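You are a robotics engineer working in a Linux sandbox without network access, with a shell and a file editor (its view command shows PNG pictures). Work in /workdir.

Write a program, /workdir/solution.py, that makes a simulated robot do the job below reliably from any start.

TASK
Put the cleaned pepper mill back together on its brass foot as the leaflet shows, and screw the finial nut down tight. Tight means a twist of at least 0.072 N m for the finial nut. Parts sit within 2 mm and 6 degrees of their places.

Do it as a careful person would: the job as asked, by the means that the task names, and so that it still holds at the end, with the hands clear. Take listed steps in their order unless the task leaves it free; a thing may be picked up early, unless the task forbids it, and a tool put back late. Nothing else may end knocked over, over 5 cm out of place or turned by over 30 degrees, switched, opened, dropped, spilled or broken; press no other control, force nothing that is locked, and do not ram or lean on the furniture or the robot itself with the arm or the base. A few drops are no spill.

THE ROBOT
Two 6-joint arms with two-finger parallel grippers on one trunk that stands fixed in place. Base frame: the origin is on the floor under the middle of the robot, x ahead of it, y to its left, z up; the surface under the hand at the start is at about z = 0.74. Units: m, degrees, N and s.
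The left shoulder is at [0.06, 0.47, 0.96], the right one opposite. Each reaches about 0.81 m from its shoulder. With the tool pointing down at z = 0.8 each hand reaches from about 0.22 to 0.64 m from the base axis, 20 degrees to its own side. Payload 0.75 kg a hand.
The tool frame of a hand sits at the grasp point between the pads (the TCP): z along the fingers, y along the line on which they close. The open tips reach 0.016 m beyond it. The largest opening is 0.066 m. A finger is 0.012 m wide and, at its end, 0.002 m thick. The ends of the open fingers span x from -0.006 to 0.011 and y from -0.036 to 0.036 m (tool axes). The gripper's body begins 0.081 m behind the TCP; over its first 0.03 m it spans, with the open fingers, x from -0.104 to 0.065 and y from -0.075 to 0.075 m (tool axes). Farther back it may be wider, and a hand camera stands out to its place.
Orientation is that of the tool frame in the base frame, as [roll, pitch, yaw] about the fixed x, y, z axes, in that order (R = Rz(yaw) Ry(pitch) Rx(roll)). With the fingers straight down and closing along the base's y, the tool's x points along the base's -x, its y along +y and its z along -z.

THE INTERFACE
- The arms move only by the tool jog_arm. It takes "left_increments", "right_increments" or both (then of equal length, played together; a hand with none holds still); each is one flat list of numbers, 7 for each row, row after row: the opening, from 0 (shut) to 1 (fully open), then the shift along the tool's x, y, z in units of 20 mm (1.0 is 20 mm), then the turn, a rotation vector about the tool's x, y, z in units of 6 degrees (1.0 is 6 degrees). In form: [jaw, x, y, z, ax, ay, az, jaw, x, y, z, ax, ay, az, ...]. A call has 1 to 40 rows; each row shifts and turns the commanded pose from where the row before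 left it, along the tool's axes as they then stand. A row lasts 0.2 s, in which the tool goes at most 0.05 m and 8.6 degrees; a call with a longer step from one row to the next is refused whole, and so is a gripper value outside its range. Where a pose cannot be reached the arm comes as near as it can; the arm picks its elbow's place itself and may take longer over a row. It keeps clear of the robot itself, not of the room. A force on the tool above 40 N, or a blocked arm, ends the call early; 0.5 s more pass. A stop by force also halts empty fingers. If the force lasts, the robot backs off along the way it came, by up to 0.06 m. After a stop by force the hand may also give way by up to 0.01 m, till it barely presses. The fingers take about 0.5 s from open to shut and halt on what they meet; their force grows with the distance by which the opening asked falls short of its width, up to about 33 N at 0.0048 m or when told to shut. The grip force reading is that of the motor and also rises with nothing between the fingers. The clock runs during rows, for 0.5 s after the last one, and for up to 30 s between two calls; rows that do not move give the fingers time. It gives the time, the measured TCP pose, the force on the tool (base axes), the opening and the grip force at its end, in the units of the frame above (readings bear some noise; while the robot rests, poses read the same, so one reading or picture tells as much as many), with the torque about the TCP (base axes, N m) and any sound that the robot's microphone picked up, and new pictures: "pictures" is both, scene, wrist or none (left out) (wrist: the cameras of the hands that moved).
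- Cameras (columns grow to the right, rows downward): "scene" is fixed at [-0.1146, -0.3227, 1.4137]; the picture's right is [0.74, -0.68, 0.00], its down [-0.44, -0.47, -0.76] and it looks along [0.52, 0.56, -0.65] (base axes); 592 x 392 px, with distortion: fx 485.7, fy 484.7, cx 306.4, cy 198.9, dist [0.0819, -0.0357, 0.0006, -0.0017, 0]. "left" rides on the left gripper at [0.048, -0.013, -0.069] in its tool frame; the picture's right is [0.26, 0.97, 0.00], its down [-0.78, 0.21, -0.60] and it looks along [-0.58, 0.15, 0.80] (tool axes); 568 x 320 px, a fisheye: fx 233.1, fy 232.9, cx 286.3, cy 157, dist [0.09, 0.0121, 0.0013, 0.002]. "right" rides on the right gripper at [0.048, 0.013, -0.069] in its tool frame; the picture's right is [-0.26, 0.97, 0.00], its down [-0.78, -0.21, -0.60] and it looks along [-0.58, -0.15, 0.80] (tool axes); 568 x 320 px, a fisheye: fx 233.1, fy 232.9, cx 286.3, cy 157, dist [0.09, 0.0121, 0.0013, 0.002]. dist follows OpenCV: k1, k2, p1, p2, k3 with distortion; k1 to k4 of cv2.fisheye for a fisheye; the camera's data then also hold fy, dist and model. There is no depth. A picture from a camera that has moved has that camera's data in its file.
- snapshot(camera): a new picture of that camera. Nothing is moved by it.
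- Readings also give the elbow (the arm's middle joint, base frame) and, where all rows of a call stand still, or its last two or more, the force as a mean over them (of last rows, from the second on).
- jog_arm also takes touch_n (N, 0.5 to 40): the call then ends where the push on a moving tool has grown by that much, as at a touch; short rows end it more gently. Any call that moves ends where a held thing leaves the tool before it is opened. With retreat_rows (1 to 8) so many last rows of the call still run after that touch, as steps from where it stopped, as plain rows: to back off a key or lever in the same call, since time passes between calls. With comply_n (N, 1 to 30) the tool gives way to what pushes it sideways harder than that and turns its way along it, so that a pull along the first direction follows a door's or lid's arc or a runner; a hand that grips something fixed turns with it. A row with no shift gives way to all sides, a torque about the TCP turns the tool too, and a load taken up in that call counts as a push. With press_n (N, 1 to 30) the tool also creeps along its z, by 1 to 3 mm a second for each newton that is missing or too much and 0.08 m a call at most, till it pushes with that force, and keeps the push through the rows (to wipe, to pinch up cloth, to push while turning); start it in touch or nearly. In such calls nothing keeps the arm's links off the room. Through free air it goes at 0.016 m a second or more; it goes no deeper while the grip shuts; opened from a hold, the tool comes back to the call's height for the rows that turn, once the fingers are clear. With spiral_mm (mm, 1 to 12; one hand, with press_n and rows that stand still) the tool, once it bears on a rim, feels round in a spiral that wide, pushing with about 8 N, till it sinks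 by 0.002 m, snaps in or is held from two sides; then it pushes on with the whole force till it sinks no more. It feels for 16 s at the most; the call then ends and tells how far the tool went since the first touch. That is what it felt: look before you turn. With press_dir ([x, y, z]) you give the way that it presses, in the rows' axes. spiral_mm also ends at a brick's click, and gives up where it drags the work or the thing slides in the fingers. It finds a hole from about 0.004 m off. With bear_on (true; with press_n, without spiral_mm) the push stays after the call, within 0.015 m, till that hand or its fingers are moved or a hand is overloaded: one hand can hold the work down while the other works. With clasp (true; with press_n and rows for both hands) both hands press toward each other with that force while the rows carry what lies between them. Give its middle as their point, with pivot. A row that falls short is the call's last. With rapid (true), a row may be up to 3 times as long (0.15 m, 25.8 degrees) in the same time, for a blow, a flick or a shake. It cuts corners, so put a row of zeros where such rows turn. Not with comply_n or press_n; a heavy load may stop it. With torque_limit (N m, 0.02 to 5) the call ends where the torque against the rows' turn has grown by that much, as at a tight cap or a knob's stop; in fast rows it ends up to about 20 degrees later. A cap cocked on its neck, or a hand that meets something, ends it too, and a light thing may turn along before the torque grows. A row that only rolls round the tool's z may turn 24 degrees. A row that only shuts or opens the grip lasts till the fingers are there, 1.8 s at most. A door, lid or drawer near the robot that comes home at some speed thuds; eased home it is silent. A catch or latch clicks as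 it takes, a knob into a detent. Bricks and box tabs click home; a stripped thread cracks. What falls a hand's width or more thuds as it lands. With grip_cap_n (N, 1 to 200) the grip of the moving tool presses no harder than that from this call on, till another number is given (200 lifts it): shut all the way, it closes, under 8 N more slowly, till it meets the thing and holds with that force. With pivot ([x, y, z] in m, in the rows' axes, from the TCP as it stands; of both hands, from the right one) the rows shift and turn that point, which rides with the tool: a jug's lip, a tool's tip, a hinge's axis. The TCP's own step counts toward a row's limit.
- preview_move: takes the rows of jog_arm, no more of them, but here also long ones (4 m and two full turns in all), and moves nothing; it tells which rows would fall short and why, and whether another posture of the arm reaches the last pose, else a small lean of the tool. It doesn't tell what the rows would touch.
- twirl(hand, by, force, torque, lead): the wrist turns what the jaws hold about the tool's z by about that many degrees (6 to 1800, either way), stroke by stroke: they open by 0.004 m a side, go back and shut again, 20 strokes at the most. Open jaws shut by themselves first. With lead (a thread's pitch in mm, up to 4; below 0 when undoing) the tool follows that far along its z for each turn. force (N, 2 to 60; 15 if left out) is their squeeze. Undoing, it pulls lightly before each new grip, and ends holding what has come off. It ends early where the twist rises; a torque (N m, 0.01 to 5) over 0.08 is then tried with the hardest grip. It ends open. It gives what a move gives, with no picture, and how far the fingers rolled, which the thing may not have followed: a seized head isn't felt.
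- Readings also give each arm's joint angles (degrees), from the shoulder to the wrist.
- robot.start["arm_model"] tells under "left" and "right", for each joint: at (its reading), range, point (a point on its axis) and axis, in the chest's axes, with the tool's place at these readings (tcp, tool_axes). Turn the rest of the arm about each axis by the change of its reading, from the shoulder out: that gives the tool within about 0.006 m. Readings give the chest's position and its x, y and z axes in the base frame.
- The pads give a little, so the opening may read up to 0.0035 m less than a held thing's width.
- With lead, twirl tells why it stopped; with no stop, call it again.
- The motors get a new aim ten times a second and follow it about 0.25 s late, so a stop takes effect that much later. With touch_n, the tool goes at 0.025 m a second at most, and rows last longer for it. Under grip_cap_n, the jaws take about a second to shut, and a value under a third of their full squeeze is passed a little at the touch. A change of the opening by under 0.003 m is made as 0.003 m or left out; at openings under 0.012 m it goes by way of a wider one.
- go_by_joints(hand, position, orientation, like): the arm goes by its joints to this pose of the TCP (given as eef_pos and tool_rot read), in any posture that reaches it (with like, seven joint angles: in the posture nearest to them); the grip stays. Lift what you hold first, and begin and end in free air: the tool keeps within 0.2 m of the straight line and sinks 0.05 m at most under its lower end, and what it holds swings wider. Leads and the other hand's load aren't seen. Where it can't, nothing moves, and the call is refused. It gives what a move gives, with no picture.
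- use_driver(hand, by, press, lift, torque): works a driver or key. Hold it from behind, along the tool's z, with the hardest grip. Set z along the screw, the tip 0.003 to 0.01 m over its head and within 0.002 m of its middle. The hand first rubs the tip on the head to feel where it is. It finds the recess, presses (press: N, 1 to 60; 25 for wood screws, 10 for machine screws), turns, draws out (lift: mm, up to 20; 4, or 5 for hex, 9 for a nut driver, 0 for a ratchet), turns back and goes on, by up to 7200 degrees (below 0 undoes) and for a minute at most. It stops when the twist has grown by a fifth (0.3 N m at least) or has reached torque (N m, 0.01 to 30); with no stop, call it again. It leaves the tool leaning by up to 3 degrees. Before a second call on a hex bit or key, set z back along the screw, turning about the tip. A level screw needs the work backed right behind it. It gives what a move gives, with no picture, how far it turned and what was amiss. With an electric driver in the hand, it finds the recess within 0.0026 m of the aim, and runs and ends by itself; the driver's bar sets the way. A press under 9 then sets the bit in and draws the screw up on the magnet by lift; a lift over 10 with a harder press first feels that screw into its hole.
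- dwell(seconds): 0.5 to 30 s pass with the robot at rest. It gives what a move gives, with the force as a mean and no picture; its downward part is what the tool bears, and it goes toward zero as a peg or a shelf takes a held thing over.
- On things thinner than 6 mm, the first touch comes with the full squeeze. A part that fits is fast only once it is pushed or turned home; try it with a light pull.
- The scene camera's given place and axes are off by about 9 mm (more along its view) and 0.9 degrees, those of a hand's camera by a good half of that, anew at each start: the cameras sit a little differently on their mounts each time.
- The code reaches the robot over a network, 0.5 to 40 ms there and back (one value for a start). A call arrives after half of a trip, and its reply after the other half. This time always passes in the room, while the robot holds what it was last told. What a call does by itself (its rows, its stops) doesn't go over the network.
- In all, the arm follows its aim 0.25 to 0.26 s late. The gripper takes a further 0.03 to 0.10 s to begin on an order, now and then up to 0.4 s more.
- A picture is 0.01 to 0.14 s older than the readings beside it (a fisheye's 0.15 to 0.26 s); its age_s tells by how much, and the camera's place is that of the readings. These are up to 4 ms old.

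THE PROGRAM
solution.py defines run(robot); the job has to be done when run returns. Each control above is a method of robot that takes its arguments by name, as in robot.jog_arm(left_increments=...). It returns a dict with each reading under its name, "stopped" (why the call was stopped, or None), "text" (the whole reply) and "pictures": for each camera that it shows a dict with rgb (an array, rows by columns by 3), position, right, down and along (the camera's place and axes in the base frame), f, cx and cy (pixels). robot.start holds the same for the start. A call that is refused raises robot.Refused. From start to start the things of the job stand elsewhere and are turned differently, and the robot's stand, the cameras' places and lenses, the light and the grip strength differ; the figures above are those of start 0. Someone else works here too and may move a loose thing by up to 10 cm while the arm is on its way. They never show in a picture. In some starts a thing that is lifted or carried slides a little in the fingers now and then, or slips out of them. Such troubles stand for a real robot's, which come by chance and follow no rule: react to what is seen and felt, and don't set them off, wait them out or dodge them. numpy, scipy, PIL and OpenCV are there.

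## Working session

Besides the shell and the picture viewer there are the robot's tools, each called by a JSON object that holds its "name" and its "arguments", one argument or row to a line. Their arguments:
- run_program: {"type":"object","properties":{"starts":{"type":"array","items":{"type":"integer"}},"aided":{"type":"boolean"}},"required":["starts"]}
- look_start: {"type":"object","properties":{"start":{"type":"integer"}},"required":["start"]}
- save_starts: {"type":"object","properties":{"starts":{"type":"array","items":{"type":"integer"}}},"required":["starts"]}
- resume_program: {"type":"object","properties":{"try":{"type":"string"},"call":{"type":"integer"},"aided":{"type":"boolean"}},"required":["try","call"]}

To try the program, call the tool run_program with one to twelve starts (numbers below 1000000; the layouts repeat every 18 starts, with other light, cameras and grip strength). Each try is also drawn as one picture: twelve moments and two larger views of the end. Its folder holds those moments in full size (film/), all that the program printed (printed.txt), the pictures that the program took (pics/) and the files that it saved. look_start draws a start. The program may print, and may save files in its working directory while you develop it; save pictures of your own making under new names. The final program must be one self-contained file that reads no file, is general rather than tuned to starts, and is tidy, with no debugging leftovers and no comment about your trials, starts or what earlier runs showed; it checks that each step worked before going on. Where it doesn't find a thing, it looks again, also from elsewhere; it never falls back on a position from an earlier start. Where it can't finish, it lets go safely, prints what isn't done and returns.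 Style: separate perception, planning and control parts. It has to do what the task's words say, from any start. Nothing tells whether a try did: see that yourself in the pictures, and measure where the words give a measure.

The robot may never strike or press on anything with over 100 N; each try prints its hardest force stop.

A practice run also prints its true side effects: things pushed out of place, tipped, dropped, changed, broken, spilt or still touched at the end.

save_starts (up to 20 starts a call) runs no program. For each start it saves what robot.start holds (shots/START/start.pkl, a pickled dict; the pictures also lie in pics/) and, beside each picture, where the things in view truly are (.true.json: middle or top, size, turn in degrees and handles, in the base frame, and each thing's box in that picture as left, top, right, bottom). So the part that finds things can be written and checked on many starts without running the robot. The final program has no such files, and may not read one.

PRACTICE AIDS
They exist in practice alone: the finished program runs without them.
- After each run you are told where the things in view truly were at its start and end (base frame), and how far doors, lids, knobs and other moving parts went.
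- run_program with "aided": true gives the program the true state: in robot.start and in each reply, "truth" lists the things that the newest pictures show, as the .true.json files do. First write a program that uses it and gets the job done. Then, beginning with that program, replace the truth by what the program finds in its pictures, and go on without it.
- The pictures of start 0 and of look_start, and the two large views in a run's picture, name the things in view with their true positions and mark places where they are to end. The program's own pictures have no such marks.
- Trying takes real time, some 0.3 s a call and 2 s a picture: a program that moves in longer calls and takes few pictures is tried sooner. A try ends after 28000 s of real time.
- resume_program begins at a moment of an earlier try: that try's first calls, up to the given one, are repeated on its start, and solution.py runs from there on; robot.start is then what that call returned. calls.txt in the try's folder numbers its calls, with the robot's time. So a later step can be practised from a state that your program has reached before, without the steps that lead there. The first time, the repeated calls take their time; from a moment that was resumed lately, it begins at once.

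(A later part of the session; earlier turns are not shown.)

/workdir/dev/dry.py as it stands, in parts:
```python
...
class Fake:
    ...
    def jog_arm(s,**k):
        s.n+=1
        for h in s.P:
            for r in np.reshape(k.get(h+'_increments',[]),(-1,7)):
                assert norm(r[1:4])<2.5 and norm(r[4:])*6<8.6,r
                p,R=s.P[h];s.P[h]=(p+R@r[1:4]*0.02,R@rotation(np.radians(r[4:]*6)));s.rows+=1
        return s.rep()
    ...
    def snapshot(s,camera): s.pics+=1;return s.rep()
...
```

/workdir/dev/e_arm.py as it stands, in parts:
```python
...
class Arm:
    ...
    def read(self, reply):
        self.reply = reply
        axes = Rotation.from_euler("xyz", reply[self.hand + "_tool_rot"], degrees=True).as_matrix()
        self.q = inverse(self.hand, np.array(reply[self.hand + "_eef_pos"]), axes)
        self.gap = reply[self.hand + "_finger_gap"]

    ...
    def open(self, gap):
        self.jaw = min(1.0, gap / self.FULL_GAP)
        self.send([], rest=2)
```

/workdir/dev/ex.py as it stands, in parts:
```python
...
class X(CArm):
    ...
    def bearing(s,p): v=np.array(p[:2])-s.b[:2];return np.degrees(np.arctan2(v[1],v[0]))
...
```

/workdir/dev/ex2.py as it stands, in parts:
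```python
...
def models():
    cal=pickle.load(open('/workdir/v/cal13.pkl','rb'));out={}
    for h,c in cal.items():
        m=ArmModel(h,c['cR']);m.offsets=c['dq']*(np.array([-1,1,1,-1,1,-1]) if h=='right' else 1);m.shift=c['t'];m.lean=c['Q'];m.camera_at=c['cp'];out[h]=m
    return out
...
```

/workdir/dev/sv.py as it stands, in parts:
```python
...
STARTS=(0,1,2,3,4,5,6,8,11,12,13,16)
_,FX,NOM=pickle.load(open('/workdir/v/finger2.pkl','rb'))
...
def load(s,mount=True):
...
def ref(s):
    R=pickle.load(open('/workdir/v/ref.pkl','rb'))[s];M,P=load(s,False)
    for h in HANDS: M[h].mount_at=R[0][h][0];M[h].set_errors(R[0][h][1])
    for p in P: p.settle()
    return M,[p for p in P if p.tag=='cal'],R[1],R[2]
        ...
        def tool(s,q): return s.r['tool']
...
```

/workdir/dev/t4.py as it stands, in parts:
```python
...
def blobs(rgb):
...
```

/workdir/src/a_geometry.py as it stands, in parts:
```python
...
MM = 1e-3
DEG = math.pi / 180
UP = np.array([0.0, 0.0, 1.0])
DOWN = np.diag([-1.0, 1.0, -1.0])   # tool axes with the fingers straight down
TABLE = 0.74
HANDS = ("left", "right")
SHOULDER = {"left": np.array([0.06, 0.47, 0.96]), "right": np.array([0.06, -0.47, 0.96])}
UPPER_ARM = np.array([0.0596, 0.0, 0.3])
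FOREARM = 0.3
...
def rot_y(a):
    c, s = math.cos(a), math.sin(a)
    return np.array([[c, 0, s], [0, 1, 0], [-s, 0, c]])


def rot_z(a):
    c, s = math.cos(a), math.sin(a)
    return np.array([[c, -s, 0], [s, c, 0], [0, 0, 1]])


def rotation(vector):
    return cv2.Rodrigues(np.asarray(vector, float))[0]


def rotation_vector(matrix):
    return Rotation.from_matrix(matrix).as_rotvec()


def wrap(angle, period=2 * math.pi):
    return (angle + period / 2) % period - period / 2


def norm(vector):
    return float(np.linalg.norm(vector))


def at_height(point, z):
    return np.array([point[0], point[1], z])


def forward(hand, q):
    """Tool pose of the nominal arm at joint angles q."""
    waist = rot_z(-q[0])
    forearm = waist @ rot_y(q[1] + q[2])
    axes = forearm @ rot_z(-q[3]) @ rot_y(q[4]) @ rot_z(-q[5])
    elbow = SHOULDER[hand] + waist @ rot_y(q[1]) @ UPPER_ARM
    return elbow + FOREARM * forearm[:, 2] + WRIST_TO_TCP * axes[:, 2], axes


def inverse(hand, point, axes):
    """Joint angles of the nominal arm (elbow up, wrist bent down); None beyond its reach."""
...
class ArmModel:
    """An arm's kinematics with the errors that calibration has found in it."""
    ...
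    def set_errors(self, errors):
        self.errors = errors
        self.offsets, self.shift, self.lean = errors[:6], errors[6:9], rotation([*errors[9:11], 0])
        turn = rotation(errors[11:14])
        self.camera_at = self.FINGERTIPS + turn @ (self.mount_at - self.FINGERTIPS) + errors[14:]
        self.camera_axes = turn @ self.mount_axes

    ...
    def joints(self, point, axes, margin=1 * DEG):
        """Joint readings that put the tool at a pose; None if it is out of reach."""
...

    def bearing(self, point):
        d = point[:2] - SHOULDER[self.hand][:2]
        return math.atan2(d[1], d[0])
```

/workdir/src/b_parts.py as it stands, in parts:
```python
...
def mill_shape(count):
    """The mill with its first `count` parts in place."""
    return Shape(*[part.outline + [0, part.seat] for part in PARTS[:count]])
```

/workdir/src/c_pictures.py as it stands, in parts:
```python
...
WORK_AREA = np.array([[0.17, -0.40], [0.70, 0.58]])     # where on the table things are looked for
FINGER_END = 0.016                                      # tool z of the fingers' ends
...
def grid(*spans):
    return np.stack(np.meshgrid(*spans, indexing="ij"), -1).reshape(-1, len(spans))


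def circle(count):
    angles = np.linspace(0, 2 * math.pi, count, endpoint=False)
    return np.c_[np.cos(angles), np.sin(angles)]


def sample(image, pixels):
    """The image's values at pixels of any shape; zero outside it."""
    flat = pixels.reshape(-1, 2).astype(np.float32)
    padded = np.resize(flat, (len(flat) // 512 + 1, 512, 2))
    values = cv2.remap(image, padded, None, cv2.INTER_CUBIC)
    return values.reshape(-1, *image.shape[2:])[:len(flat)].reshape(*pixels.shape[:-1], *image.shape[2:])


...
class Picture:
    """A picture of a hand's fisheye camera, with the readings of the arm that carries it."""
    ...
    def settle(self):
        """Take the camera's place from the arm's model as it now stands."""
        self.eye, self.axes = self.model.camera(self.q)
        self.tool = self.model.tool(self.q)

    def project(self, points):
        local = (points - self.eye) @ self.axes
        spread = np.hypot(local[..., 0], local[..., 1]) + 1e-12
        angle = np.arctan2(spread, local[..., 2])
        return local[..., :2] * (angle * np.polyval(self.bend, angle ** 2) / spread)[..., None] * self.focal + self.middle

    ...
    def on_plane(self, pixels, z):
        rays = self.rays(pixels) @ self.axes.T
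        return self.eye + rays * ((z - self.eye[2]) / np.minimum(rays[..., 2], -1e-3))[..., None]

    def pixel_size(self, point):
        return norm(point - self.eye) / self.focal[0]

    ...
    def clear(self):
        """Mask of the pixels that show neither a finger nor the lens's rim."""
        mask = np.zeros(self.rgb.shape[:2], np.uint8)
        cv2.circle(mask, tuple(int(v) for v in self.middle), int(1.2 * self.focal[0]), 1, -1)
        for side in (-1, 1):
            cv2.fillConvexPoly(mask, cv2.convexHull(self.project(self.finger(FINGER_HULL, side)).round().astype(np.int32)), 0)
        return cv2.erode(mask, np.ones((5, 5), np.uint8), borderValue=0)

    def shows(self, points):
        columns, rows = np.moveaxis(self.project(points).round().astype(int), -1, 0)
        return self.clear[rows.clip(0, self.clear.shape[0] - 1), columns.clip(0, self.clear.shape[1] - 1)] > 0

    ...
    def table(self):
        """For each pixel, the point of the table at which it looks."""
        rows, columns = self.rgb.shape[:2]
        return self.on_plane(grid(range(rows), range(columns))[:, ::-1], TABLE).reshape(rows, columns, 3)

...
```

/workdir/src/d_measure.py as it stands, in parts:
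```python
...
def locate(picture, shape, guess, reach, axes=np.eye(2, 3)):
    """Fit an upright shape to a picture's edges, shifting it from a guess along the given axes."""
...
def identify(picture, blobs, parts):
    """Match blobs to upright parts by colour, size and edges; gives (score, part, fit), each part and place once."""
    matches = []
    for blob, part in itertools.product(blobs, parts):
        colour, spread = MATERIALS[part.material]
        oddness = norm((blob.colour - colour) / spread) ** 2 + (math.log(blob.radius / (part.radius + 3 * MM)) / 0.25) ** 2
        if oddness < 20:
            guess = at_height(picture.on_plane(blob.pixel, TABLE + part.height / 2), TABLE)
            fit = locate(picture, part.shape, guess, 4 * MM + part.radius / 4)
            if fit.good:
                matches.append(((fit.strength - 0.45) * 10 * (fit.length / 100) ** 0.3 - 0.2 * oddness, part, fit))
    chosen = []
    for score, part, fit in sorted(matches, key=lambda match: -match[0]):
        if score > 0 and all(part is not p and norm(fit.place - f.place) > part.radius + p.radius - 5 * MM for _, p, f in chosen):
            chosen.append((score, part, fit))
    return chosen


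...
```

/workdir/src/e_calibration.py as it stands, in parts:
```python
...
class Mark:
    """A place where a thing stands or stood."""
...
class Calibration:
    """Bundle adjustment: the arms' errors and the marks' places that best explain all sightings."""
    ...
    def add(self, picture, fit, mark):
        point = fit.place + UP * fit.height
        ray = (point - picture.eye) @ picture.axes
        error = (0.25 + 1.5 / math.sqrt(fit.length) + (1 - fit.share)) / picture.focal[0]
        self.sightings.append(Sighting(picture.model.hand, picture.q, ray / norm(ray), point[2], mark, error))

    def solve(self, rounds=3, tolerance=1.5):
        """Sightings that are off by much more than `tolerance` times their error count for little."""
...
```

```bash
cd /workdir; python - <<'E'
s=open('src/d_measure.py').read()
s=s.replace("        if oddness < 20:\n            guess = at_height(picture.on_plane(blob.pixel, TABLE + part.height / 2), TABLE)\n",
"        guess = at_height(picture.on_plane(blob.pixel, TABLE + part.height / 2), TABLE)\n        if oddness < 20 and picture.pixel_size(guess) < 1.8 * MM:\n")
open('src/d_measure.py','w').write(s)
E
cat > src/f_scene.py <<'E'
from e_calibration import *
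# =====================================================================
# Perception: the scene
# =====================================================================

class Scene:
    """What is known of the table: the mat, the leaflet, the loose parts and the mill as far as it is built."""

    CELL = 5 * MM
    LEAFLET_WIDTH, LEAFLET_HEIGHT, LEAFLET_LEAN = 0.42, 0.265, 0.4

    def __init__(self, models):
        self.calibration = Calibration(models)
        self.marks = {}             # of the parts that stand on the mat; the foot's is the mill's
        self.built = 1
        self.held = None

    def shape(self, part):
        return mill_shape(self.built) if part is FOOT else part.shape

    def place(self, part):
        return self.marks[part].place

    @property
    def loose(self):
        return [part for part in [FOOT] + PARTS[self.built:] if part is not self.held]

    def first_sight(self, pictures):
        """Name the parts and calibrate the arms from pictures of the whole table."""
        finds = [(picture, *match) for picture in pictures for match in identify(picture, picture.blobs(), PARTS)]
        while finds:
            groups = [[other for other in finds if other[2] is part and norm(other[3].place - fit.place) < 0.04]
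                      for _, _, part, fit in finds]
            group = max(groups, key=lambda group: sum(find[1] for find in group))
            part, mark = group[0][2], Mark(np.median([find[3].place for find in group], axis=0))
            self.marks[part] = mark
            for picture, _, _, fit in group:
                self.calibration.add(picture, fit, mark)
            finds = [find for find in finds if find[2] is not part and norm(find[3].place - mark.place) > part.radius]
        for tolerance in (12, 4, 2):
            self.calibration.solve(3, tolerance)
        for reach in (6 * MM, 3 * MM):
            self.calibration.sightings.clear()
            for picture in pictures:
                picture.settle()
                self.measure(picture, reach)
            self.calibration.solve()
        self.map_table(pictures)

    def measure(self, picture, reach):
        """Fit the parts that should be in a picture; the good fits serve the calibration."""
        fits = {part: locate(picture, self.shape(part), mark.place, reach) for part, mark in self.marks.items()
                if picture.pixel_size(mark.place) < 2 * MM}
        for part, fit in fits.items():
            if fit.good:
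                self.calibration.add(picture, fit, self.marks[part])
        return fits

    def map_table(self, pictures):
        """Find the mat's extent and the leaflet, which hides an oblong of it."""
        self.xs, self.ys = (np.arange(low - 0.05, high + 0.05, self.CELL) for low, high in WORK_AREA.T)
        cells = grid(self.xs, self.ys, [TABLE])
        views, hits = np.zeros((2, len(cells)))
        for picture in pictures:
            picture.settle()
            shown = picture.shows(cells)
            views, hits = views + shown, hits + shown * sample(picture.mat.astype(np.float32), picture.project(cells))
        mat = (hits > 0.2 * views + 0.3).reshape(len(self.xs), -1).astype(np.float32)
        half = round(self.LEAFLET_WIDTH / 2 / self.CELL)
        pattern = np.ones((21, 2 * half + 11), np.float32)
        pattern[10:, 5:-5] = -1
        row, column = np.unravel_index(cv2.filter2D(mat - 0.4, -1, pattern).argmax(), mat.shape)
        self.leaflet = np.array([self.xs[row], self.ys[column]])        # middle of its front edge
        whole = cv2.morphologyEx(mat.astype(np.uint8), cv2.MORPH_CLOSE, np.ones((19, 19), np.uint8), borderValue=0)
        self.margins = cv2.distanceTransform(whole, cv2.DIST_L2, 5) * self.CELL

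    def margin(self, point):
        """How far a point lies inside the mat."""
        return self.margins[np.abs(self.xs - point[0]).argmin(), np.abs(self.ys - point[1]).argmin()]
E
cat > dev/y9.py <<'E'
from sv import *
from f_scene import *
import multiprocessing as mp
cv2.setNumThreads(1)
def one(s):
    Mr,Pr,pl,W=ref(s);M,P=load(s,False);t=time.time()
    for h in HANDS: M[h].mount_at=Mr[h].mount_at;M[h].set_errors(M[h].errors)
    P=[p for p in P if p.tag=='cal']
    for p in P: p.settle()
    S=Scene(M);S.first_sight(P);t=time.time()-t
    d={p.name:(m.place-pl[p.name])[:2]*1e3 for p,m in S.marks.items()};D=np.array(list(d.values()));E=[]
    for p,m in S.marks.items():
        for h in HANDS:
            R=rot_z(M[h].bearing(m.place))@DOWN;q=M[h].joints(m.place+UP*0.02,R)
            if q is not None: a,B=Mr[h].tool(q);E.append([*(a-pl[p.name]-UP*0.02)*1e3,norm(rotation_vector(B@R.T)[:2])/DEG])
    E=np.array(E)
    return (s,'t %.1f'%t,len(d),len(S.calibration.sightings),'gauge',D.mean(0),np.abs(D-D.mean(0)).max(0),'grasp err mean',E.mean(0),'max',np.abs(E).max(0),'leaf',(S.leaflet-np.array(W['pepper mill leaflet']['centre'][:2])+[0.096,0])*1e3)
if __name__=='__main__':
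    with mp.Pool(2) as p:
        for o in p.map(one,STARTS,1): print(*o)
E
python dev/y9.py
```

```text
0 t 3.8 11 61 gauge [-3.54  1.69] [2.13 1.03] grasp err mean [ 0.43 -0.14 -0.8   0.23] max [1.9  0.84 1.9  0.54] leaf [-4. -2.]
1 t 3.8 11 49 gauge [-7.73  1.76] [2.9  0.87] grasp err mean [ 0.78 -0.5  -0.08  0.48] max [1.81 1.48 1.39 0.56] leaf [-8.  5.]
2 t 4.0 11 60 gauge [-2.98  2.65] [2.58 1.22] grasp err mean [ 0.3  -0.31 -0.38  0.24] max [1.49 1.49 2.22 0.37] leaf [-3.  8.]
3 t 4.2 11 65 gauge [ 7.98 -7.27] [5.38 2.16] grasp err mean [ 0.32 -0.4  -0.22  0.14] max [1.27 1.01 0.7  0.17] leaf [  8. -13.]
4 t 3.8 11 56 gauge [-4.12 -4.59] [2.95 1.43] grasp err mean [-0.45  0.78 -0.48  0.15] max [1.91 1.69 1.36 0.22] leaf [-2. -6.]
5 t 3.8 11 60 gauge [-0.21  4.82] [3.12 1.56] grasp err mean [0.12 0.43 0.28 0.15] max [1.8  0.98 0.67 0.65] leaf [-0. 14.]
6 t 4.1 11 59 gauge [ 1.42 -0.37] [1.1  1.44] grasp err mean [ 0.74 -0.61 -1.24  0.27] max [1.75 1.85 2.3  0.37] leaf [-0.  4.]
8 t 4.1 11 54 gauge [3.3  1.41] [1.83 0.86] grasp err mean [ 0.1   0.37 -0.2   0.32] max [2.01 1.02 1.14 0.41] leaf [2. 0.]
11 t 3.7 11 49 gauge [-6.35  2.02] [3.52 1.54] grasp err mean [0.75 0.71 0.03 0.34] max [3.73 2.66 2.52 0.44] leaf [-3.  0.]
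12 t 3.6 11 55 gauge [ 4.5  -1.43] [1.55 1.04] grasp err mean [-0.25  0.12 -0.31  0.2 ] max [1.42 1.64 1.03 0.23] leaf [ 5. -4.]
13 t 3.7 11 62 gauge [-3.05 -1.28] [4.31 2.39] grasp err mean [0.49 0.06 0.05 0.12] max [1.64 1.27 0.67 0.17] leaf [-4. -2.]
16 t 3.9 11 46 gauge [ 0.3  -0.56] [1.11 0.87] grasp err mean [-0.03  0.27 -0.66  0.51] max [1.8  1.18 2.71 0.79] leaf [2. 0.]
```

```bash
cd /workdir; df -h . | tail -1; du -sh runs; ls runs/011_start13 runs/011_start13/pics | head -30; cat runs/011_start13/pics/$(ls runs/011_start13/pics | grep json | sed -n 5p) | head -c 900; echo; cat solution.py | head -60; tail -25 runs/014_start13/printed.txt | cut -c1-250
```

```text
/dev/vda        252G  2.4G   79G   3% /
844M	runs
runs/011_start13:
calls.txt
film
film.png
log.pkl
pics
printed.txt
solution.py

runs/011_start13/pics:
000_left.json
000_left.png
000_right.json
000_right.png
000_scene.json
000_scene.png
015_left.json
015_left.png
018_left.json
018_left.png
021_left.json
021_left.png
031_left.json
031_left.png
037_scene.json
037_scene.png
047_left.json
047_left.png
051_left.json
051_left.png
{"position": [0.4026, 0.0927, 0.9266], "right": [0.2239, 0.9741, -0.0324], "down": [0.8187, -0.1699, 0.5485], "along": [0.5287, -0.1494, -0.8356], "f": 233.1, "cx": 286.3, "cy": 157.0, "fy": 232.9, "dist": [0.09, 0.0121, 0.0013, 0.002], "model": "fisheye", "age_s": 0.206}
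import sys;sys.path.insert(0,'/workdir/dev')
from ex2 import *
def sync(A):
    p,a=forward(A.hand,A.aim)
    r=A.robot.go_by_joints(hand=A.hand,position=p.tolist(),orientation=Rotation.from_matrix(a).as_euler('xyz',degrees=True).tolist())
    A.read(r)
def run(robot):
    L,R=[E(robot,ArmModel(h,np.eye(3))) for h in HANDS];rng=np.random.default_rng(1)
    try:
        L.park();R.park();sync(L);sync(R)
        for A,s in ((L,1),(R,-1)):
            k=0
            while k<12:
                d=rng.uniform(0.25,0.6);b=-s*rng.uniform(30,65)*DEG;p=SHOULDER[A.hand]+[d*math.cos(b),d*math.sin(b),0];p[2]=rng.uniform(0.93,1.0)
                Rt=rot_z(b)@rot_y(-rng.choice([0,0,20,-20])*DEG)@rot_z(rng.uniform(-2,2))@DOWN
                if p[0]>0.44 or p[0]<0.2 or A.model.joints(p,Rt,5*DEG) is None: continue
                k+=1;A.swing(A.model.joints(p,Rt),rest=1);base=A.aim.copy()
                for v in (-2,2,-2,2):
                    a=A.aim;b=base+v*DEG*np.array([1,1,-1,1,1,1]);A.send([a+(b-a)*(i+1)/4 for i in range(4)],rest=1);A.log[-1]['dir']=np.sign(b-a)
            A.park()
    finally:
        pickle.dump(E.log,open('log.pkl','wb'))
   back [  0.28   0.2  122.42]
(110 lag -0.25 tz -0.07 z 121.8 f 8.5)(55 lag -0.28 tz -0.17 z 121.1 f 7.0)(0 lag -0.32 tz -0.13 z 120.6 f 3.2)(-55 lag -0.08 tz -0.12 z 120.2 f 4.5)(-110 lag -0.22 tz -0.14 z 120.0 f 4.0)(-164 lag -0.50 tz -0.11 z 119.8 f 5.4)
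 [  3.13  -1.11 119.84] 0.0202 [([0.319, -0.014, 0.875], -49.0, 0), ([0.32, -0.014, 0.847], -83.0, 0), ([0.319, -0.013, 0.807], -68.0, 0)]
   open [  0.66   2.03 120.6 ]
   back [ -0.43  -0.1  122.26]
(110 lag -0.27 tz -0.09 z 120.6 f 8.0)(55 lag -0.41 tz -0.10 z 120.4 f 5.9)(0 lag -0.39 tz -0.14 z 120.4 f 4.8)(-55 lag -0.13 tz -0.14 z 120.0 f 3.0)(-110 lag -0.43 tz -0.12 z 119.7 f 6.1)(-165 lag -0.12 tz -0.16 z 119.6 f 4.8)
 [  2.55  -0.7  119.6 ] 0.0203 [([0.319, -0.013, 0.875], -13.0, 0), ([0.319, -0.013, 0.847], -83.0, 0), ([0.319, -0.013, 0.807], -68.0, 0)]
   open [  0.06   2.36 120.64]
   back [ -0.33   0.11 121.76]
(110 lag -0.30 tz -0.14 z 120.0 f 5.0)(55 lag -0.10 tz -0.09 z 119.8 f 3.9)(0 lag -0.13 tz -0.09 z 119.9 f 2.4)(-55 lag -0.28 tz -0.12 z 119.2 f 2.6)(-110 lag -0.12 tz -0.16 z 119.1 f 5.5)(-165 lag -0.28 tz -0.11 z 118.8 f 5.3)
 [  2.1   -1.17 118.82] 0.0204 [([0.319, -0.015, 0.874], 23.0, 0), ([0.319, -0.014, 0.847], -86.0, 0), ([0.319, -0.014, 0.807], -70.0, 0)]
   open [ -0.46   1.86 119.58]
   back [ -0.6    0.12 121.28]
(110 lag -0.51 tz -0.13 z 120.9 f 3.8)(55 lag -0.29 tz -0.11 z 120.3 f 2.0)(0 lag -0.36 tz -0.14 z 120.3 f 3.3)(-55 lag -0.35 tz -0.15 z 119.7 f 5.4)(-110 lag -0.47 tz -0.20 z 119.2 f 4.1)(-164 lag -0.55 tz -0.24 z 118.2 f 2.2)
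 [  0.19  -2.4  118.24] 0.0204 [([0.318, -0.017, 0.873], 61.0, 0), ([0.317, -0.017, 0.847], -168.0, 0), ([0.318, -0.017, 0.807], -153.0, 0)]
   open [ -1.71   0.43 119.24]
   back [  1.02   1.67 119.85]
(111 lag -0.50 tz -0.18 z 118.2 f 2.1)(56 lag -0.56 tz -0.19 z 117.7 f 3.1)(0 lag -0.32 tz -0.15 z 116.9 f 1.2)(-54 lag -0.83 tz -0.19 z 116.9 f 3.2)(-110 lag -0.33 tz -0.17 z 116.9 f 1.6)(-164 lag -0.44 tz -0.19 z 117.1 f 3.1)
 [  2.38  -0.41 117.11] 0.0203 [([0.323, -0.018, 0.873], 98.0, 0), ([0.323, -0.018, 0.847], -121.0, 0), ([0.323, -0.018, 0.807], -105.0, 0)]
   open [  0.56   1.95 118.1 ]
   back [ -0.46   0.25 120.19]
(110 lag -0.50 tz -0.20 z 118.7 f 2.7)(56 lag -0.62 tz -0.19 z 118.3 f 1.8)(1 lag -0.55 tz -0.18 z 117.5 f 4.1)(-55 lag -0.42 tz -0.21 z 117.0 f 2.4)(-110 lag -0.41 tz -0.20 z 117.0 f 3.0)(-164 lag -0.68 tz -0.19 z 116.9 f 1.7)
 [  3.4   -1.78 116.95] 0.0203 [([0.324, -0.019, 0.873], 135.0, 0), ([0.324, -0.02, 0.847], -78.0, 0), ([0.324, -0.019, 0.807], -63.0, 0)]
   open [  2.21   1.22 117.56]
   back [  0.65  -0.44 120.67]
```

```bash
cd /workdir; grep -n "def extra" -A8 dev/lib*.py; grep -h "text" -m3 runs/015_start13/printed.txt | cut -c1-400; tail -30 runs/016_start13/printed.txt | cut -c1-250; tail -12 runs/015_start13/printed.txt | cut -c1-250; sed -n 525,535p runs/014_start13/calls.txt | cut -c1-200
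```

```text
dev/lib0.py:67:def extra(r):
dev/lib0.py-68-    return [l for l in r['text'].split('\n') if not l.startswith(('time','left_','right_','chest','left joints','right joints'))]
0 [-56.22   0.04] zero at 0.04000811237999962 res 0.15306633980813905 lag [-0.33 -0.17  0.21  0.3   0.45]
1 [-48.93  -0.53] zero at -0.6234223589510338 res 1.6103555181977256 lag [-1.97 -1.51 -0.86 -0.25 -0.04]
2 [-241.52   -3.64] zero at -0.8636432881703359 res 2.037718025706979 lag [-1.47 -1.32 -0.86 -0.46 -0.22]
3 [-15.84   0.05] zero at 0.16337075175298357 res 0.1229165528590698 lag [0.06 0.19 0.3  0.4  0.5 ]
4 [-200.85    3.64] zero at 1.0391031020356303 res 1.8830663124597804 lag [0.7  0.87 1.1  1.32 1.49]
5 [-16.98   0.  ] zero at 0.01194401262583305 res 0.055778647861363766 lag [-0.5  -0.17  0.16  0.37  0.6 ]
at [ 0.17 -1.29 -7.67]
push [ 0.    7.67  0.83 -0.5  -0.02  0.  ]
  ! ['stops so far: 1, the hardest at 42 N', 'stopped in row 5 (left hand): the force on the tool passed its limit at 42 N (the readings are from after the stop); the commanded pose is now the measured one']
Traceback (most recent call last):
  File "solution.py", line 25, in run
    base=A.aim.copy();A.send([base+push*t for t in (0.25,0.5,0.75,1)],rest=3);print(A.reply['left_mean force'],(A.pose[0]-at_height(T,0.886))*1e3)
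                                                                                    ~~~~~~~^^^^^^^^^^^^^^^^^^^
KeyError: 'left_mean force'
Traceback (most recent call last):
  File "solution.py", line 9, in run
    M=models();L,R=[E(robot,M[h]) for h in HANDS];W=resume((L,R),'014_start13')
                                                    ~~~~~~^^^^^^^^^^^^^^^^^^^^^
  File "/workdir/dev/ex2.py", line 50, in resume
    A.aim=[r for r in log if 'aim' in r and r['h']==A.hand and r['t']<=A.reply['time']+0.05][-1]['aim']
          ~~~~~~~~~~~~~~~~~~~~~~~~~~~~~~~~~~~~~~~~~~~~~~~~~~~~~~~~~~~~~~~~~~~~~~~~~~~~~~~~~~^^^^
IndexError: list index out of range
525 736.5 s jog_arm
526 736.5 s snapshot
527 737.4 s jog_arm
528 738.5 s jog_arm
529 742.0 s jog_arm
530 744.0 s jog_arm
531 744.9 s jog_arm
532 746.8 s jog_arm
533 748.8 s jog_arm
534 750.7 s jog_arm
535 752.6 s jog_arm
```

```bash
cd /workdir; python - <<'E'
s=open('src/a_geometry.py').read()
s=s.replace('''def forward(hand, q):''','''def tool_axes(yaw, tilt=0.0):
    """Fingers down and closing level, the camera's side turned away from `yaw`, the fingers swung toward it by `tilt`."""
    return rot_z(yaw) @ rot_y(-tilt) @ DOWN


def yaw_and_tilt(axes):
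    yaw = math.atan2(-axes[0, 1], axes[1, 1])
    return yaw, math.atan2(axes[0, 2] * math.cos(yaw) + axes[1, 2] * math.sin(yaw), -axes[2, 2])


class Trouble(Exception):
    """A step did not go as planned."""


def forward(hand, q):''')
s=s.replace('''    def bearing(self, point):
        d = point[:2] - SHOULDER[self.hand][:2]
        return math.atan2(d[1], d[0])
''','''    def polar(self, point):
        """Bearing and distance of a point from the shoulder, seen from above."""
        x, y, _ = point - SHOULDER[self.hand]
        return math.atan2(y, x), math.hypot(x, y)

    def from_polar(self, bearing, distance, z):
        return at_height(SHOULDER[self.hand][:2] + distance * np.array([math.cos(bearing), math.sin(bearing)]), z)
''')
open('src/a_geometry.py','w').write(s)
E
cat > src/g_planning.py <<'E'
from f_scene import *
# =====================================================================
# Planning: how to stand at a part, which way to go, where to build
# =====================================================================

TRAVEL_HEIGHT = 0.96
LOWEST_ON_SHAFT = 0.802         # with the tool any lower, the shaft would meet the gripper's body
PAD_MIDDLE = 4 * MM             # tool x
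PARKING = {"left": np.array([0.33, 0.50, 1.04]), "right": np.array([0.33, -0.47, 1.04])}

# Boxes round the gripper's rail, motor, wrist and camera: low and high corners in tool axes (mm).
GRIPPER_BOXES = np.array([[(-24, -80, -105), (24, 80, -76)], [(-118, -24, -142), (-60, 24, -92)],
                          [(-60, -28, -200), (28, 28, -100)], [(24, -28, -100), (65, 28, -55)]]) * MM


@dataclass
class Stance:
    """How a hand stands to take a part or to let it go."""

    hand: str
    point: np.ndarray
    axes: np.ndarray
    spot: np.ndarray        # middle of the part's underside, in tool axes
    room: float             # least distance between the gripper and other things
    merit: float


def opening(part):
    return min(0.066, max(part.width + 0.018, 0.032))


def gripper_boxes(gap):
    boxes = list(GRIPPER_BOXES)
    for front, back in itertools.pairwise(np.array([16, 8, -2, -14, -28, -44, -76]) * MM):
        taper = min(1, (FINGER_END - back) / 0.06)
        low, high = (-2 * MM - 0.026 * taper, gap / 2, back), (0.01 + 0.018 * taper, gap / 2 + 3 * MM + 0.027 * taper, front)
        boxes += [(low, high), np.sort(np.array([low, high]) * [1, -1, 1], axis=0)]
    return np.array(boxes)


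def room(obstacles, boxes, poses):
    """Least distance, up to 0.05 m, between points and boxes that ride on the tool through the poses."""
    least = 0.05
    for point, axes in poses:
        local = (obstacles - point) @ axes
        local = local[((local > boxes[:, 0].min(0) - least) & (local < boxes[:, 1].max(0) + least)).all(1), None]
        least = np.maximum(boxes[:, 0] - local, local - boxes[:, 1]).max(2).min(initial=least)
    return least


def cylinder(place, radius, height):
    rims = [np.c_[radius * circle(int(radius / MM) + 1), np.full(int(radius / MM) + 1, z)]
            for z in np.linspace(0, height, int(height / 0.012) + 2)]
    return np.concatenate(rims + [rims[-1] * [0.5, 0.5, 1]]) + place


class Planner:
    def __init__(self, scene, models):
        self.scene, self.models = scene, models

    # ----- obstacles and reach

    def obstacles(self, without=None, mill=None, built=None):
        """Points on all that a gripper must keep clear of; the mill may be thought of elsewhere or further built."""
        scene = self.scene
        front, middle = scene.leaflet
        z, y = grid(np.arange(0, scene.LEAFLET_HEIGHT + 0.01, 0.01), np.linspace(-0.5, 0.5, 43) * (scene.LEAFLET_WIDTH + 0.02)).T
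        points = [np.c_[front + scene.LEAFLET_LEAN * z, middle + y, TABLE + z],
                  grid([0.168], np.arange(-0.6, 0.6, 0.015), [0.77, 0.8, 0.825])]
        points += [cylinder(at_height(SHOULDER[hand], 0.83), 0.055, 0.17) for hand in HANDS]
        for part, mark in scene.marks.items():
            if part is FOOT and without is not FOOT:
                place = mark.place if mill is None else mill
                points.append(cylinder(place, 4 * MM, SHAFT_TOP))
                points += [cylinder(place, p.radius, p.seat + p.height) for p in PARTS[:built or scene.built]]
            elif part is not without and part not in PARTS[:built or 0]:
                points.append(cylinder(mark.place, part.radius, part.height))
        return np.concatenate(points)

    def above(self, hand, point, axes):
        """Where the tool gets to the travelling height: straight above the point or, at a stretch, further in."""
        model = self.models[hand]
        bearing, distance = model.polar(point)
        for inward in np.arange(0, 0.2, 0.01):
            top = model.from_polar(bearing, distance - inward, max(point[2], TRAVEL_HEIGHT))
            if model.joints(top, axes, 2 * DEG) is not None:
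                return top
        return None

    def way_up(self, hand, point, axes, clear=0.05):
        """Corners of the way from a point straight up by `clear` and on to the travelling height; None if out of reach."""
        corners = [point, point + UP * clear]
        if any(self.models[hand].joints(corner, axes, 3 * DEG) is None for corner in corners):
            return None
        top = self.above(hand, corners[1], axes)
        return None if top is None else corners + [top]

    def builds(self, hand, place):
        """Whether a hand can put parts on a mill at this place."""
        model = self.models[hand]
        axes = tool_axes(model.polar(place)[0])
        return model.polar(place)[1] > 0.28 and model.joints(at_height(place, TRAVEL_HEIGHT), axes, 5 * DEG) is not None

    def builders(self):
        return [hand for hand in HANDS if self.builds(hand, self.scene.place(FOOT))]

    # ----- stances

    def stance(self, hand, place, choices, gap, obstacles):
        """The best of some (axes, spot) for standing at a place; None if none is in reach."""
        bearing, distance = self.models[hand].polar(place)
        boxes, best = gripper_boxes(gap), None
        obstacles = obstacles[np.hypot(*(obstacles - place)[:, :2].T) < 0.22]
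        for axes, spot in choices:
            way = self.way_up(hand, place - axes @ spot, axes)
            if way is None:
                continue
            points = [*np.linspace(way[0], way[1], 3), *np.linspace(way[1], way[2], 5)[1:]]
            free = room(obstacles, boxes, [(point, axes) for point in points])
            yaw, tilt = yaw_and_tilt(axes)
            merit = (min(free, 0.008) + 0.3 * min(free, 0.02) - 1.2 * MM * abs(wrap(yaw - bearing)) - 0.008 * abs(tilt)
                     - 0.03 * max(0, distance - 0.5))
            if best is None or merit > best.merit:
                best = Stance(hand, way[0], axes, spot, free, merit)
        return best

    def yaws(self, hand, place):
        return self.models[hand].polar(place)[0] + np.arange(-165, 166, 15) * DEG

    def grasp(self, part, place, hands, tilts=(0,), obstacles=None):
        """The best stance for taking a part from a place; None if there is no safe one."""
        obstacles = self.obstacles(without=part) if obstacles is None else obstacles
        end = np.array([1 * MM if part is NUT else PAD_MIDDLE, 0, FINGER_END])
        stances = []
        for hand, tilt in itertools.product(hands, np.array(tilts) * DEG):
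            spot = end - tool_axes(0, tilt).T @ UP * (part.grip + 3 * MM * abs(math.sin(tilt)))
            choices = [(tool_axes(yaw, tilt), spot) for yaw in self.yaws(hand, place)]
            stances.append(self.stance(hand, place, choices, opening(part), obstacles))
        return max((s for s in stances if s and s.room > 3 * MM), key=lambda s: s.merit, default=None)

    def setting(self, part, place, held):
        """The best stance for setting a part down as it is held; None if there is no safe one."""
        tilt = yaw_and_tilt(held.axes)[1]
        choices = [(tool_axes(yaw, tilt), held.spot) for yaw in self.yaws(held.hand, place)]
        best = self.stance(held.hand, place, choices, opening(part), self.obstacles(without=part))
        return best if best and best.room > 5 * MM else None

    def threading(self, hand, part, spot):
        """Tool axes for putting a part on the shaft, with room to twist it."""
        place, boxes = self.scene.place(FOOT), gripper_boxes(opening(part))
        obstacles, bearing = self.obstacles(without=FOOT), self.models[hand].polar(place)[0]
        point = at_height(place, max(LOWEST_ON_SHAFT, TABLE + part.seat + spot[2]))
        twists = np.linspace(-60, 60, 7) * DEG if part.keyed else [0]
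        return max((tool_axes(bearing + turn * DEG) for turn in sorted(range(-105, 106, 15), key=abs)),
                   key=lambda axes: min(0.02, room(obstacles, boxes, [(point, rot_z(t) @ axes) for t in twists])))

    # ----- places

    def open_places(self, part, spacing=0.02):
        """Places on the mat where a part could stand, and how far each is from the nearest other thing."""
        scene = self.scene
        places = grid(*[np.arange(low, high, spacing) for low, high in WORK_AREA.T], [TABLE])
        places = places[[scene.margin(place) > part.radius + 0.02 for place in places]]
        apart = [np.linalg.norm(places - mark.place, axis=1) - other.radius - part.radius - 0.03 * (other is FOOT)
                 for other, mark in scene.marks.items() if other is not part]
        return places, np.min(apart, axis=0, initial=1)

    def site(self):
        """Where to build: the foot's own place, unless moving it saves handing several parts over."""
        scene, here = self.scene, self.scene.place(FOOT)
        takers = {part: {hand for hand in HANDS if self.grasp(part, mark.place, [hand], obstacles=self.obstacles(part, here + UP))}
                  for part, mark in scene.marks.items() if part is not FOOT}

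        def cost(place):
            hands = {hand for hand in HANDS if self.builds(hand, place)}
            beside_leaflet = abs(place[1] - scene.leaflet[1]) > scene.LEAFLET_WIDTH / 2 + 0.14
            if not hands or place[0] < 0.24 or place[0] > scene.leaflet[0] - 0.06 and not beside_leaflet:
                return math.inf
            crowding = sum(max(0, 0.085 + part.radius - norm(scene.place(part) - place)) for part in takers) / 0.03
            stretch = sum(max(0, self.models[hand].polar(place)[1] - 0.48) for hand in hands) / 0.3
            return sum(not hands & able for able in takers.values()) + crowding + stretch + 2.5 * (place is not here)

        places, apart = self.open_places(FOOT, 0.01)
        return sorted([here, *places[apart > 0.02]], key=cost)

    def handover(self, part, held):
        """A stance that sets a held part down where a building hand can take it upright; None if there is none."""
        places, apart = self.open_places(part)
        builders = self.builders()

        def merit(index):
            distances = [self.models[hand].polar(places[index])[1] for hand in (held.hand, *builders)]
            stretch = max(0, distances[0] - 0.5) + max(0, min(distances[1:]) - 0.5)
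            return min(apart[index], 0.05) - 0.3 * stretch - 0.02 * norm(places[index] - held.point)

        for index in sorted(np.flatnonzero(apart > 0.015), key=merit, reverse=True)[:60]:
            setting = self.setting(part, places[index], held)
            again = setting and self.grasp(part, places[index], builders)
            if again and again.room > 6 * MM:
                return setting
        return None

    # ----- ways

    def route(self, hand, start, start_axes, goal, axes, load=None):
        """Poses that lead up to the travelling height, round the shoulder and down to the goal.

        load: the part that is carried and its spot
        """
        model, boxes = self.models[hand], gripper_boxes(0.066)
        if load:
            part, spot = load
            boxes = np.concatenate([boxes, [spot + [(-part.radius, -part.radius, -part.height), (part.radius, part.radius, 0)]]])
        tops = self.above(hand, start, start_axes), self.above(hand, goal, axes)
        if tops[0] is None or tops[1] is None:
            raise Trouble("a place is out of the %s arm's reach" % hand)
        ends = []
        for top, (yaw, tilt) in zip(tops, map(yaw_and_tilt, (start_axes, axes))):
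            bearing, distance = model.polar(top)
            ends.append(np.array([bearing, distance, top[2], wrap(yaw - bearing), tilt]))
        obstacles, ways = self.obstacles(), []
        for limit in (1.0, 0.45, 0.35):
            corners = [ends[0], *[np.minimum(end, [9, limit, 9, 9, 9]) for end in ends], ends[1]]
            steps = np.concatenate([np.linspace(a, b, 10) for a, b in itertools.pairwise(corners)])
            poses = [(model.from_polar(*step[:3]), tool_axes(step[0] + step[3], step[4])) for step in steps]
            if all(model.joints(*pose) is not None for pose in poses):
                ways.append((min(0.02, room(obstacles, boxes, poses)), limit, poses))
        if not ways:
            raise Trouble("no way is open to the %s arm" % hand)
        return max(ways)[2] + [(goal, axes)]
E
cat > src/h_arm.py <<'E'
from g_planning import *
# =====================================================================
# Control: one arm
# =====================================================================

class Arm:
    """Moves one arm in the calibrated frame, leading its soft joints by their sag and friction."""

    FULL_GAP = 0.066
    STIFFNESS = 160.0       # of shoulder and elbow, N m per radian

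    def __init__(self, robot, hand):
        self.robot, self.hand = robot, hand
        self.read(robot.start)
        camera, axes = robot.start["pictures"][hand], forward(hand, self.q)[1]
        self.model = ArmModel(hand, axes.T @ np.column_stack([camera[name] for name in ("right", "down", "along")]))
        self.jaw = 1.0
        self.aim = self.q + self.lag(self.q)[0]
        self.aim_known = False

    # ----- readings

    def read(self, reply):
        self.reply = reply
        axes = Rotation.from_euler("xyz", reply[self.hand + "_tool_rot"], degrees=True).as_matrix()
        q = inverse(self.hand, np.array(reply[self.hand + "_eef_pos"]), axes)
        self.q = self.q if q is None else q
        self.gap = reply[self.hand + "_finger_gap"]

    @property
    def pose(self):
        return self.model.tool(self.q)

    def place_of(self, spot, q=None):
        point, axes = self.model.tool(self.q if q is None else q)
        return point + axes @ spot

    def picture(self):
        return Picture(self.robot.snapshot(camera=self.hand)["pictures"][self.hand], self.model, self.q, self.gap)

    # ----- commands

    @staticmethod
    def lag(q):
        """By how much the command leads a resting joint: the middle and half the width of its dead band."""
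        forearm = FOREARM * math.sin(q[1] + q[2]) + 0.08 * math.sin(q[1] + q[2] + q[4])
        levers = np.array([0, 1.3 * (rot_y(q[1]) @ UPPER_ARM)[0] + forearm, forearm, 0, 0, 0])
        return -2.1 * DEG * levers, (np.array([0.26, 0.05, 0.13, 0.15, 0.15, 0.3]) + 1.35 * np.abs(levers)) * DEG

    def sync(self):
        """In free air, set the robot's command to the aim kept here."""
        point, axes = forward(self.hand, self.aim)
        angles = Rotation.from_matrix(axes).as_euler("xyz", degrees=True)
        self.read(self.robot.go_by_joints(hand=self.hand, position=point.tolist(), orientation=angles.tolist()))
        self.aim_known = True

    def send(self, aims, rest=1, **options):
        """Run the command through these joint angles, one row each, and rest; raises Trouble at a stop."""
        rows, (point, axes) = [], forward(self.hand, self.aim)
        aims = list(aims) + [aims[-1] if len(aims) else self.aim] * rest
        for aim in aims:
            next_point, next_axes = forward(self.hand, aim)
            shift, turn = axes.T @ (next_point - point) / 0.02, rotation_vector(axes.T @ next_axes) / (6 * DEG)
            pieces = 1 if norm(turn[:2]) + norm(shift) < 1e-6 else math.ceil(max(norm(shift) / 2.3, norm(turn) / 1.35))
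            rows += [[self.jaw, *(shift / pieces), *(turn / pieces)]] * pieces
            point, axes = next_point, next_axes
            self.aim_known &= pieces == 1
        self.aim = aims[-1]
        for first in range(0, len(rows), 40):
            flat = [float(value) for row in rows[first:first + 40] for value in row]
            self.read(self.robot.jog_arm(**{self.hand + "_increments": flat}, pictures="none", **options))
            if self.reply["stopped"] or "out of reach" in self.reply["text"]:
                self.aim, self.aim_known = self.q + self.lag(self.q)[0], False
                raise Trouble("the %s arm stopped: %s" % (self.hand, self.reply["stopped"] or "out of reach"))

    def follow(self, path, rest=1):
        """Move the joints along a path; those that it leaves where they are keep their command."""
        aims, aim, last = [], self.aim, self.q
        for q in path:
            sag, friction = self.lag(q)
            moves = np.abs(q - last) > 0.06 * DEG
            aim, last = np.where(moves, q + sag + np.sign(q - last) * friction, aim), np.where(moves, q, last)
            aims.append(aim)
        self.send(aims, rest)

    def relax(self):
        """Stop pushing."""
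        self.send([self.q + self.lag(self.q)[0]])

    def push(self, force):
        """Press straight down on what the tool rests on."""
        sag, friction = self.lag(self.q)
        tool = forward(self.hand, self.q)[0]
        elbow = (rot_y(self.q[1]) @ UPPER_ARM)[0]
        reach = self.model.polar(tool)[1]
        lead = sag + np.array([0, 1, 1, 0, 0, 0]) * friction + np.array([0, reach, reach - elbow, 0, 0, 0]) * force / self.STIFFNESS
        self.send(np.linspace(self.aim, self.q + lead, 5)[1:])

    def grip(self, force):
        self.jaw = 0.0
        self.send([], rest=4, grip_cap_n=force)

    def open(self, gap):
        self.jaw = min(1.0, gap / self.FULL_GAP)
        self.send([], rest=2)

    # ----- moves

    def joint_path(self, poses, step):
        """Joint angles along straight lines through the poses, in even steps."""
        poses = [self.pose, *poses]
        turns = [rotation_vector(a.T @ b) for (_, a), (_, b) in itertools.pairwise(poses)]
        lengths = [max(norm(b[0] - a[0]) / step, norm(turn) / (6.5 * DEG), 1e-9) for a, b, turn in zip(poses, poses[1:], turns)]
        ends = np.cumsum(lengths)
        path = []
        for reached in np.linspace(0, ends[-1], math.ceil(ends[-1]) + 1)[1:]:
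            leg = min(np.searchsorted(ends, reached), len(ends) - 1)
            share = 1 - (ends[leg] - reached) / lengths[leg]
            (point, axes), (next_point, _) = poses[leg:leg + 2]
            path.append(self.model.joints(point + (next_point - point) * share, axes @ rotation(turns[leg] * share), -DEG))
        if any(q is None for q in path):
            raise Trouble("a move leaves the %s arm's reach" % self.hand)
        return path

    def move(self, poses, step=0.03, rest=1):
        self.follow(self.joint_path(poses, step), rest)

    def line(self, point, axes=None, step=0.015, rest=1):
        self.move([(point, self.pose[1] if axes is None else axes)], step, rest)

    def steered(self, q, target, spot):
        """Joint angles like q whose wrist brings a spot of the tool over the target and keeps the tool's heading."""
        place, axes = self.place_of(spot, q), self.model.tool(q)[1]
        slopes = []
        for nudge in 1e-4 * np.eye(6)[3:]:
            point, turned = self.model.tool(q + nudge)
            slopes.append([*(point + turned @ spot - place)[:2], rotation_vector(turned @ axes.T)[2]])
        return q + np.r_[0, 0, 0, np.linalg.solve(np.transpose(slopes) / 1e-4, [*(target - place)[:2], 0])]

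    def trim(self, target, spot, tolerance, tries=4):
        """Bring a spot of the tool over the target by the wrist, whose steps are the finest."""
        for _ in range(tries):
            if norm((target - self.place_of(spot))[:2]) < tolerance:
                break
            self.follow([self.steered(self.q, target, spot)])

    def sink(self, target, spot, step=0.004):
        """Move a spot of the tool down to the target, steering by the wrist; gives the height that it lacks."""
        point, axes = self.pose
        path = self.joint_path([(point + UP * (target - self.place_of(spot))[2], axes)], step)
        self.follow([self.steered(q, target, spot) for q in path])
        return (self.place_of(spot) - target)[2]

    def wiggle(self, target, spot, radius, twists):
        """Shake a spot of the tool round the target and roll through the twists, while the arm keeps its push."""
        roll = np.eye(6)[5]
        shakes = [radius * np.array([math.cos(2.4 * i), math.sin(2.4 * i), 0]) for i in range(len(twists) - 1)] + [0]
        self.follow([self.steered(self.q + roll * twist, target + shake, spot) for twist, shake in zip(twists, shakes)])
E
python - <<'E'
import pickle,numpy as np
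s=pickle.load(open('/workdir/shots/0/start.pkl','rb'));print(s.keys());print({k:(v if k!='rgb' else 0) for k,v in s['pictures']['left'].items()})
import sys;sys.path[:0]=['/workdir/dev']
from sv import *
for st in range(0,18,3):
  s=pickle.load(open(f'/workdir/shots/{st}/start.pkl','rb'))
  for h in HANDS:
    c=s['pictures'][h];R=Rotation.from_euler('xyz',s[h+'_tool_rot'],degrees=True).as_matrix()
    A=R.T@np.column_stack([c[n] for n in ('right','down','along')]);print(st,h,rotation_vector(NOM[h][1].T@A)/DEG,R.T@(np.array(c['position'])-s[h+'_eef_pos'])*1e3,NOM[h][0]*1e3)
E
```

```text
dict_keys(['stopped', 'text', 'time', 'left_eef_pos', 'left_tool_rot', 'left_ft_force', 'left_ft_torque', 'left_finger_gap', 'left_grip_force', 'left_joint angles', 'left_elbow', 'right_eef_pos', 'right_tool_rot', 'right_ft_force', 'right_ft_torque', 'right_finger_gap', 'right_grip_force', 'right_joint angles', 'right_elbow', 'chest position', 'chest axes', 'pictures', 'arm_model'])
{'position': array([0.3353, 0.2761, 1.0766]), 'right': array([-0.255 ,  0.9669,  0.014 ]), 'down': array([0.7866, 0.1991, 0.5846]), 'along': array([ 0.5624,  0.1601, -0.8112]), 'f': 233.1, 'cx': 286.3, 'cy': 157.0, 'fy': 232.9, 'dist': array([0.09  , 0.0121, 0.0013, 0.002 ]), 'model': 'fisheye', 'age_s': 0.2, 'rgb': 0}
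0 left [0.04 0.08 0.04] [ 47.99 -13.08 -69.49] [ 47.67 -12.57 -69.71]
0 right [0.07 0.03 0.05] [ 47.92  12.86 -69.21] [ 47.56  12.65 -69.28]
3 left [ 0.04 -0.07 -0.03] [ 47.7  -12.35 -69.61] [ 47.67 -12.57 -69.71]
3 right [-0.04 -0.07  0.03] [ 47.45  12.5  -69.27] [ 47.56  12.65 -69.28]
6 left [-0.07  0.06 -0.03] [ 47.66 -12.71 -69.76] [ 47.67 -12.57 -69.71]
6 right [-0.09  0.05  0.06] [ 47.7   12.29 -69.41] [ 47.56  12.65 -69.28]
9 left [ 0.05 -0.03 -0.04] [ 47.61 -12.27 -70.09] [ 47.67 -12.57 -69.71]
9 right [-0.06 -0.06 -0.03] [ 47.25  12.7  -69.28] [ 47.56  12.65 -69.28]
12 left [0.   0.05 0.03] [ 48.02 -12.97 -69.81] [ 47.67 -12.57 -69.71]
12 right [ 0.1  -0.01  0.08] [ 47.92  12.69 -68.88] [ 47.56  12.65 -69.28]
15 left [-0.1  -0.02  0.  ] [ 47.73 -12.97 -69.75] [ 47.67 -12.57 -69.71]
15 right [-0.06 -0.01  0.04] [ 48.07  12.23 -69.06] [ 47.56  12.65 -69.28]
```

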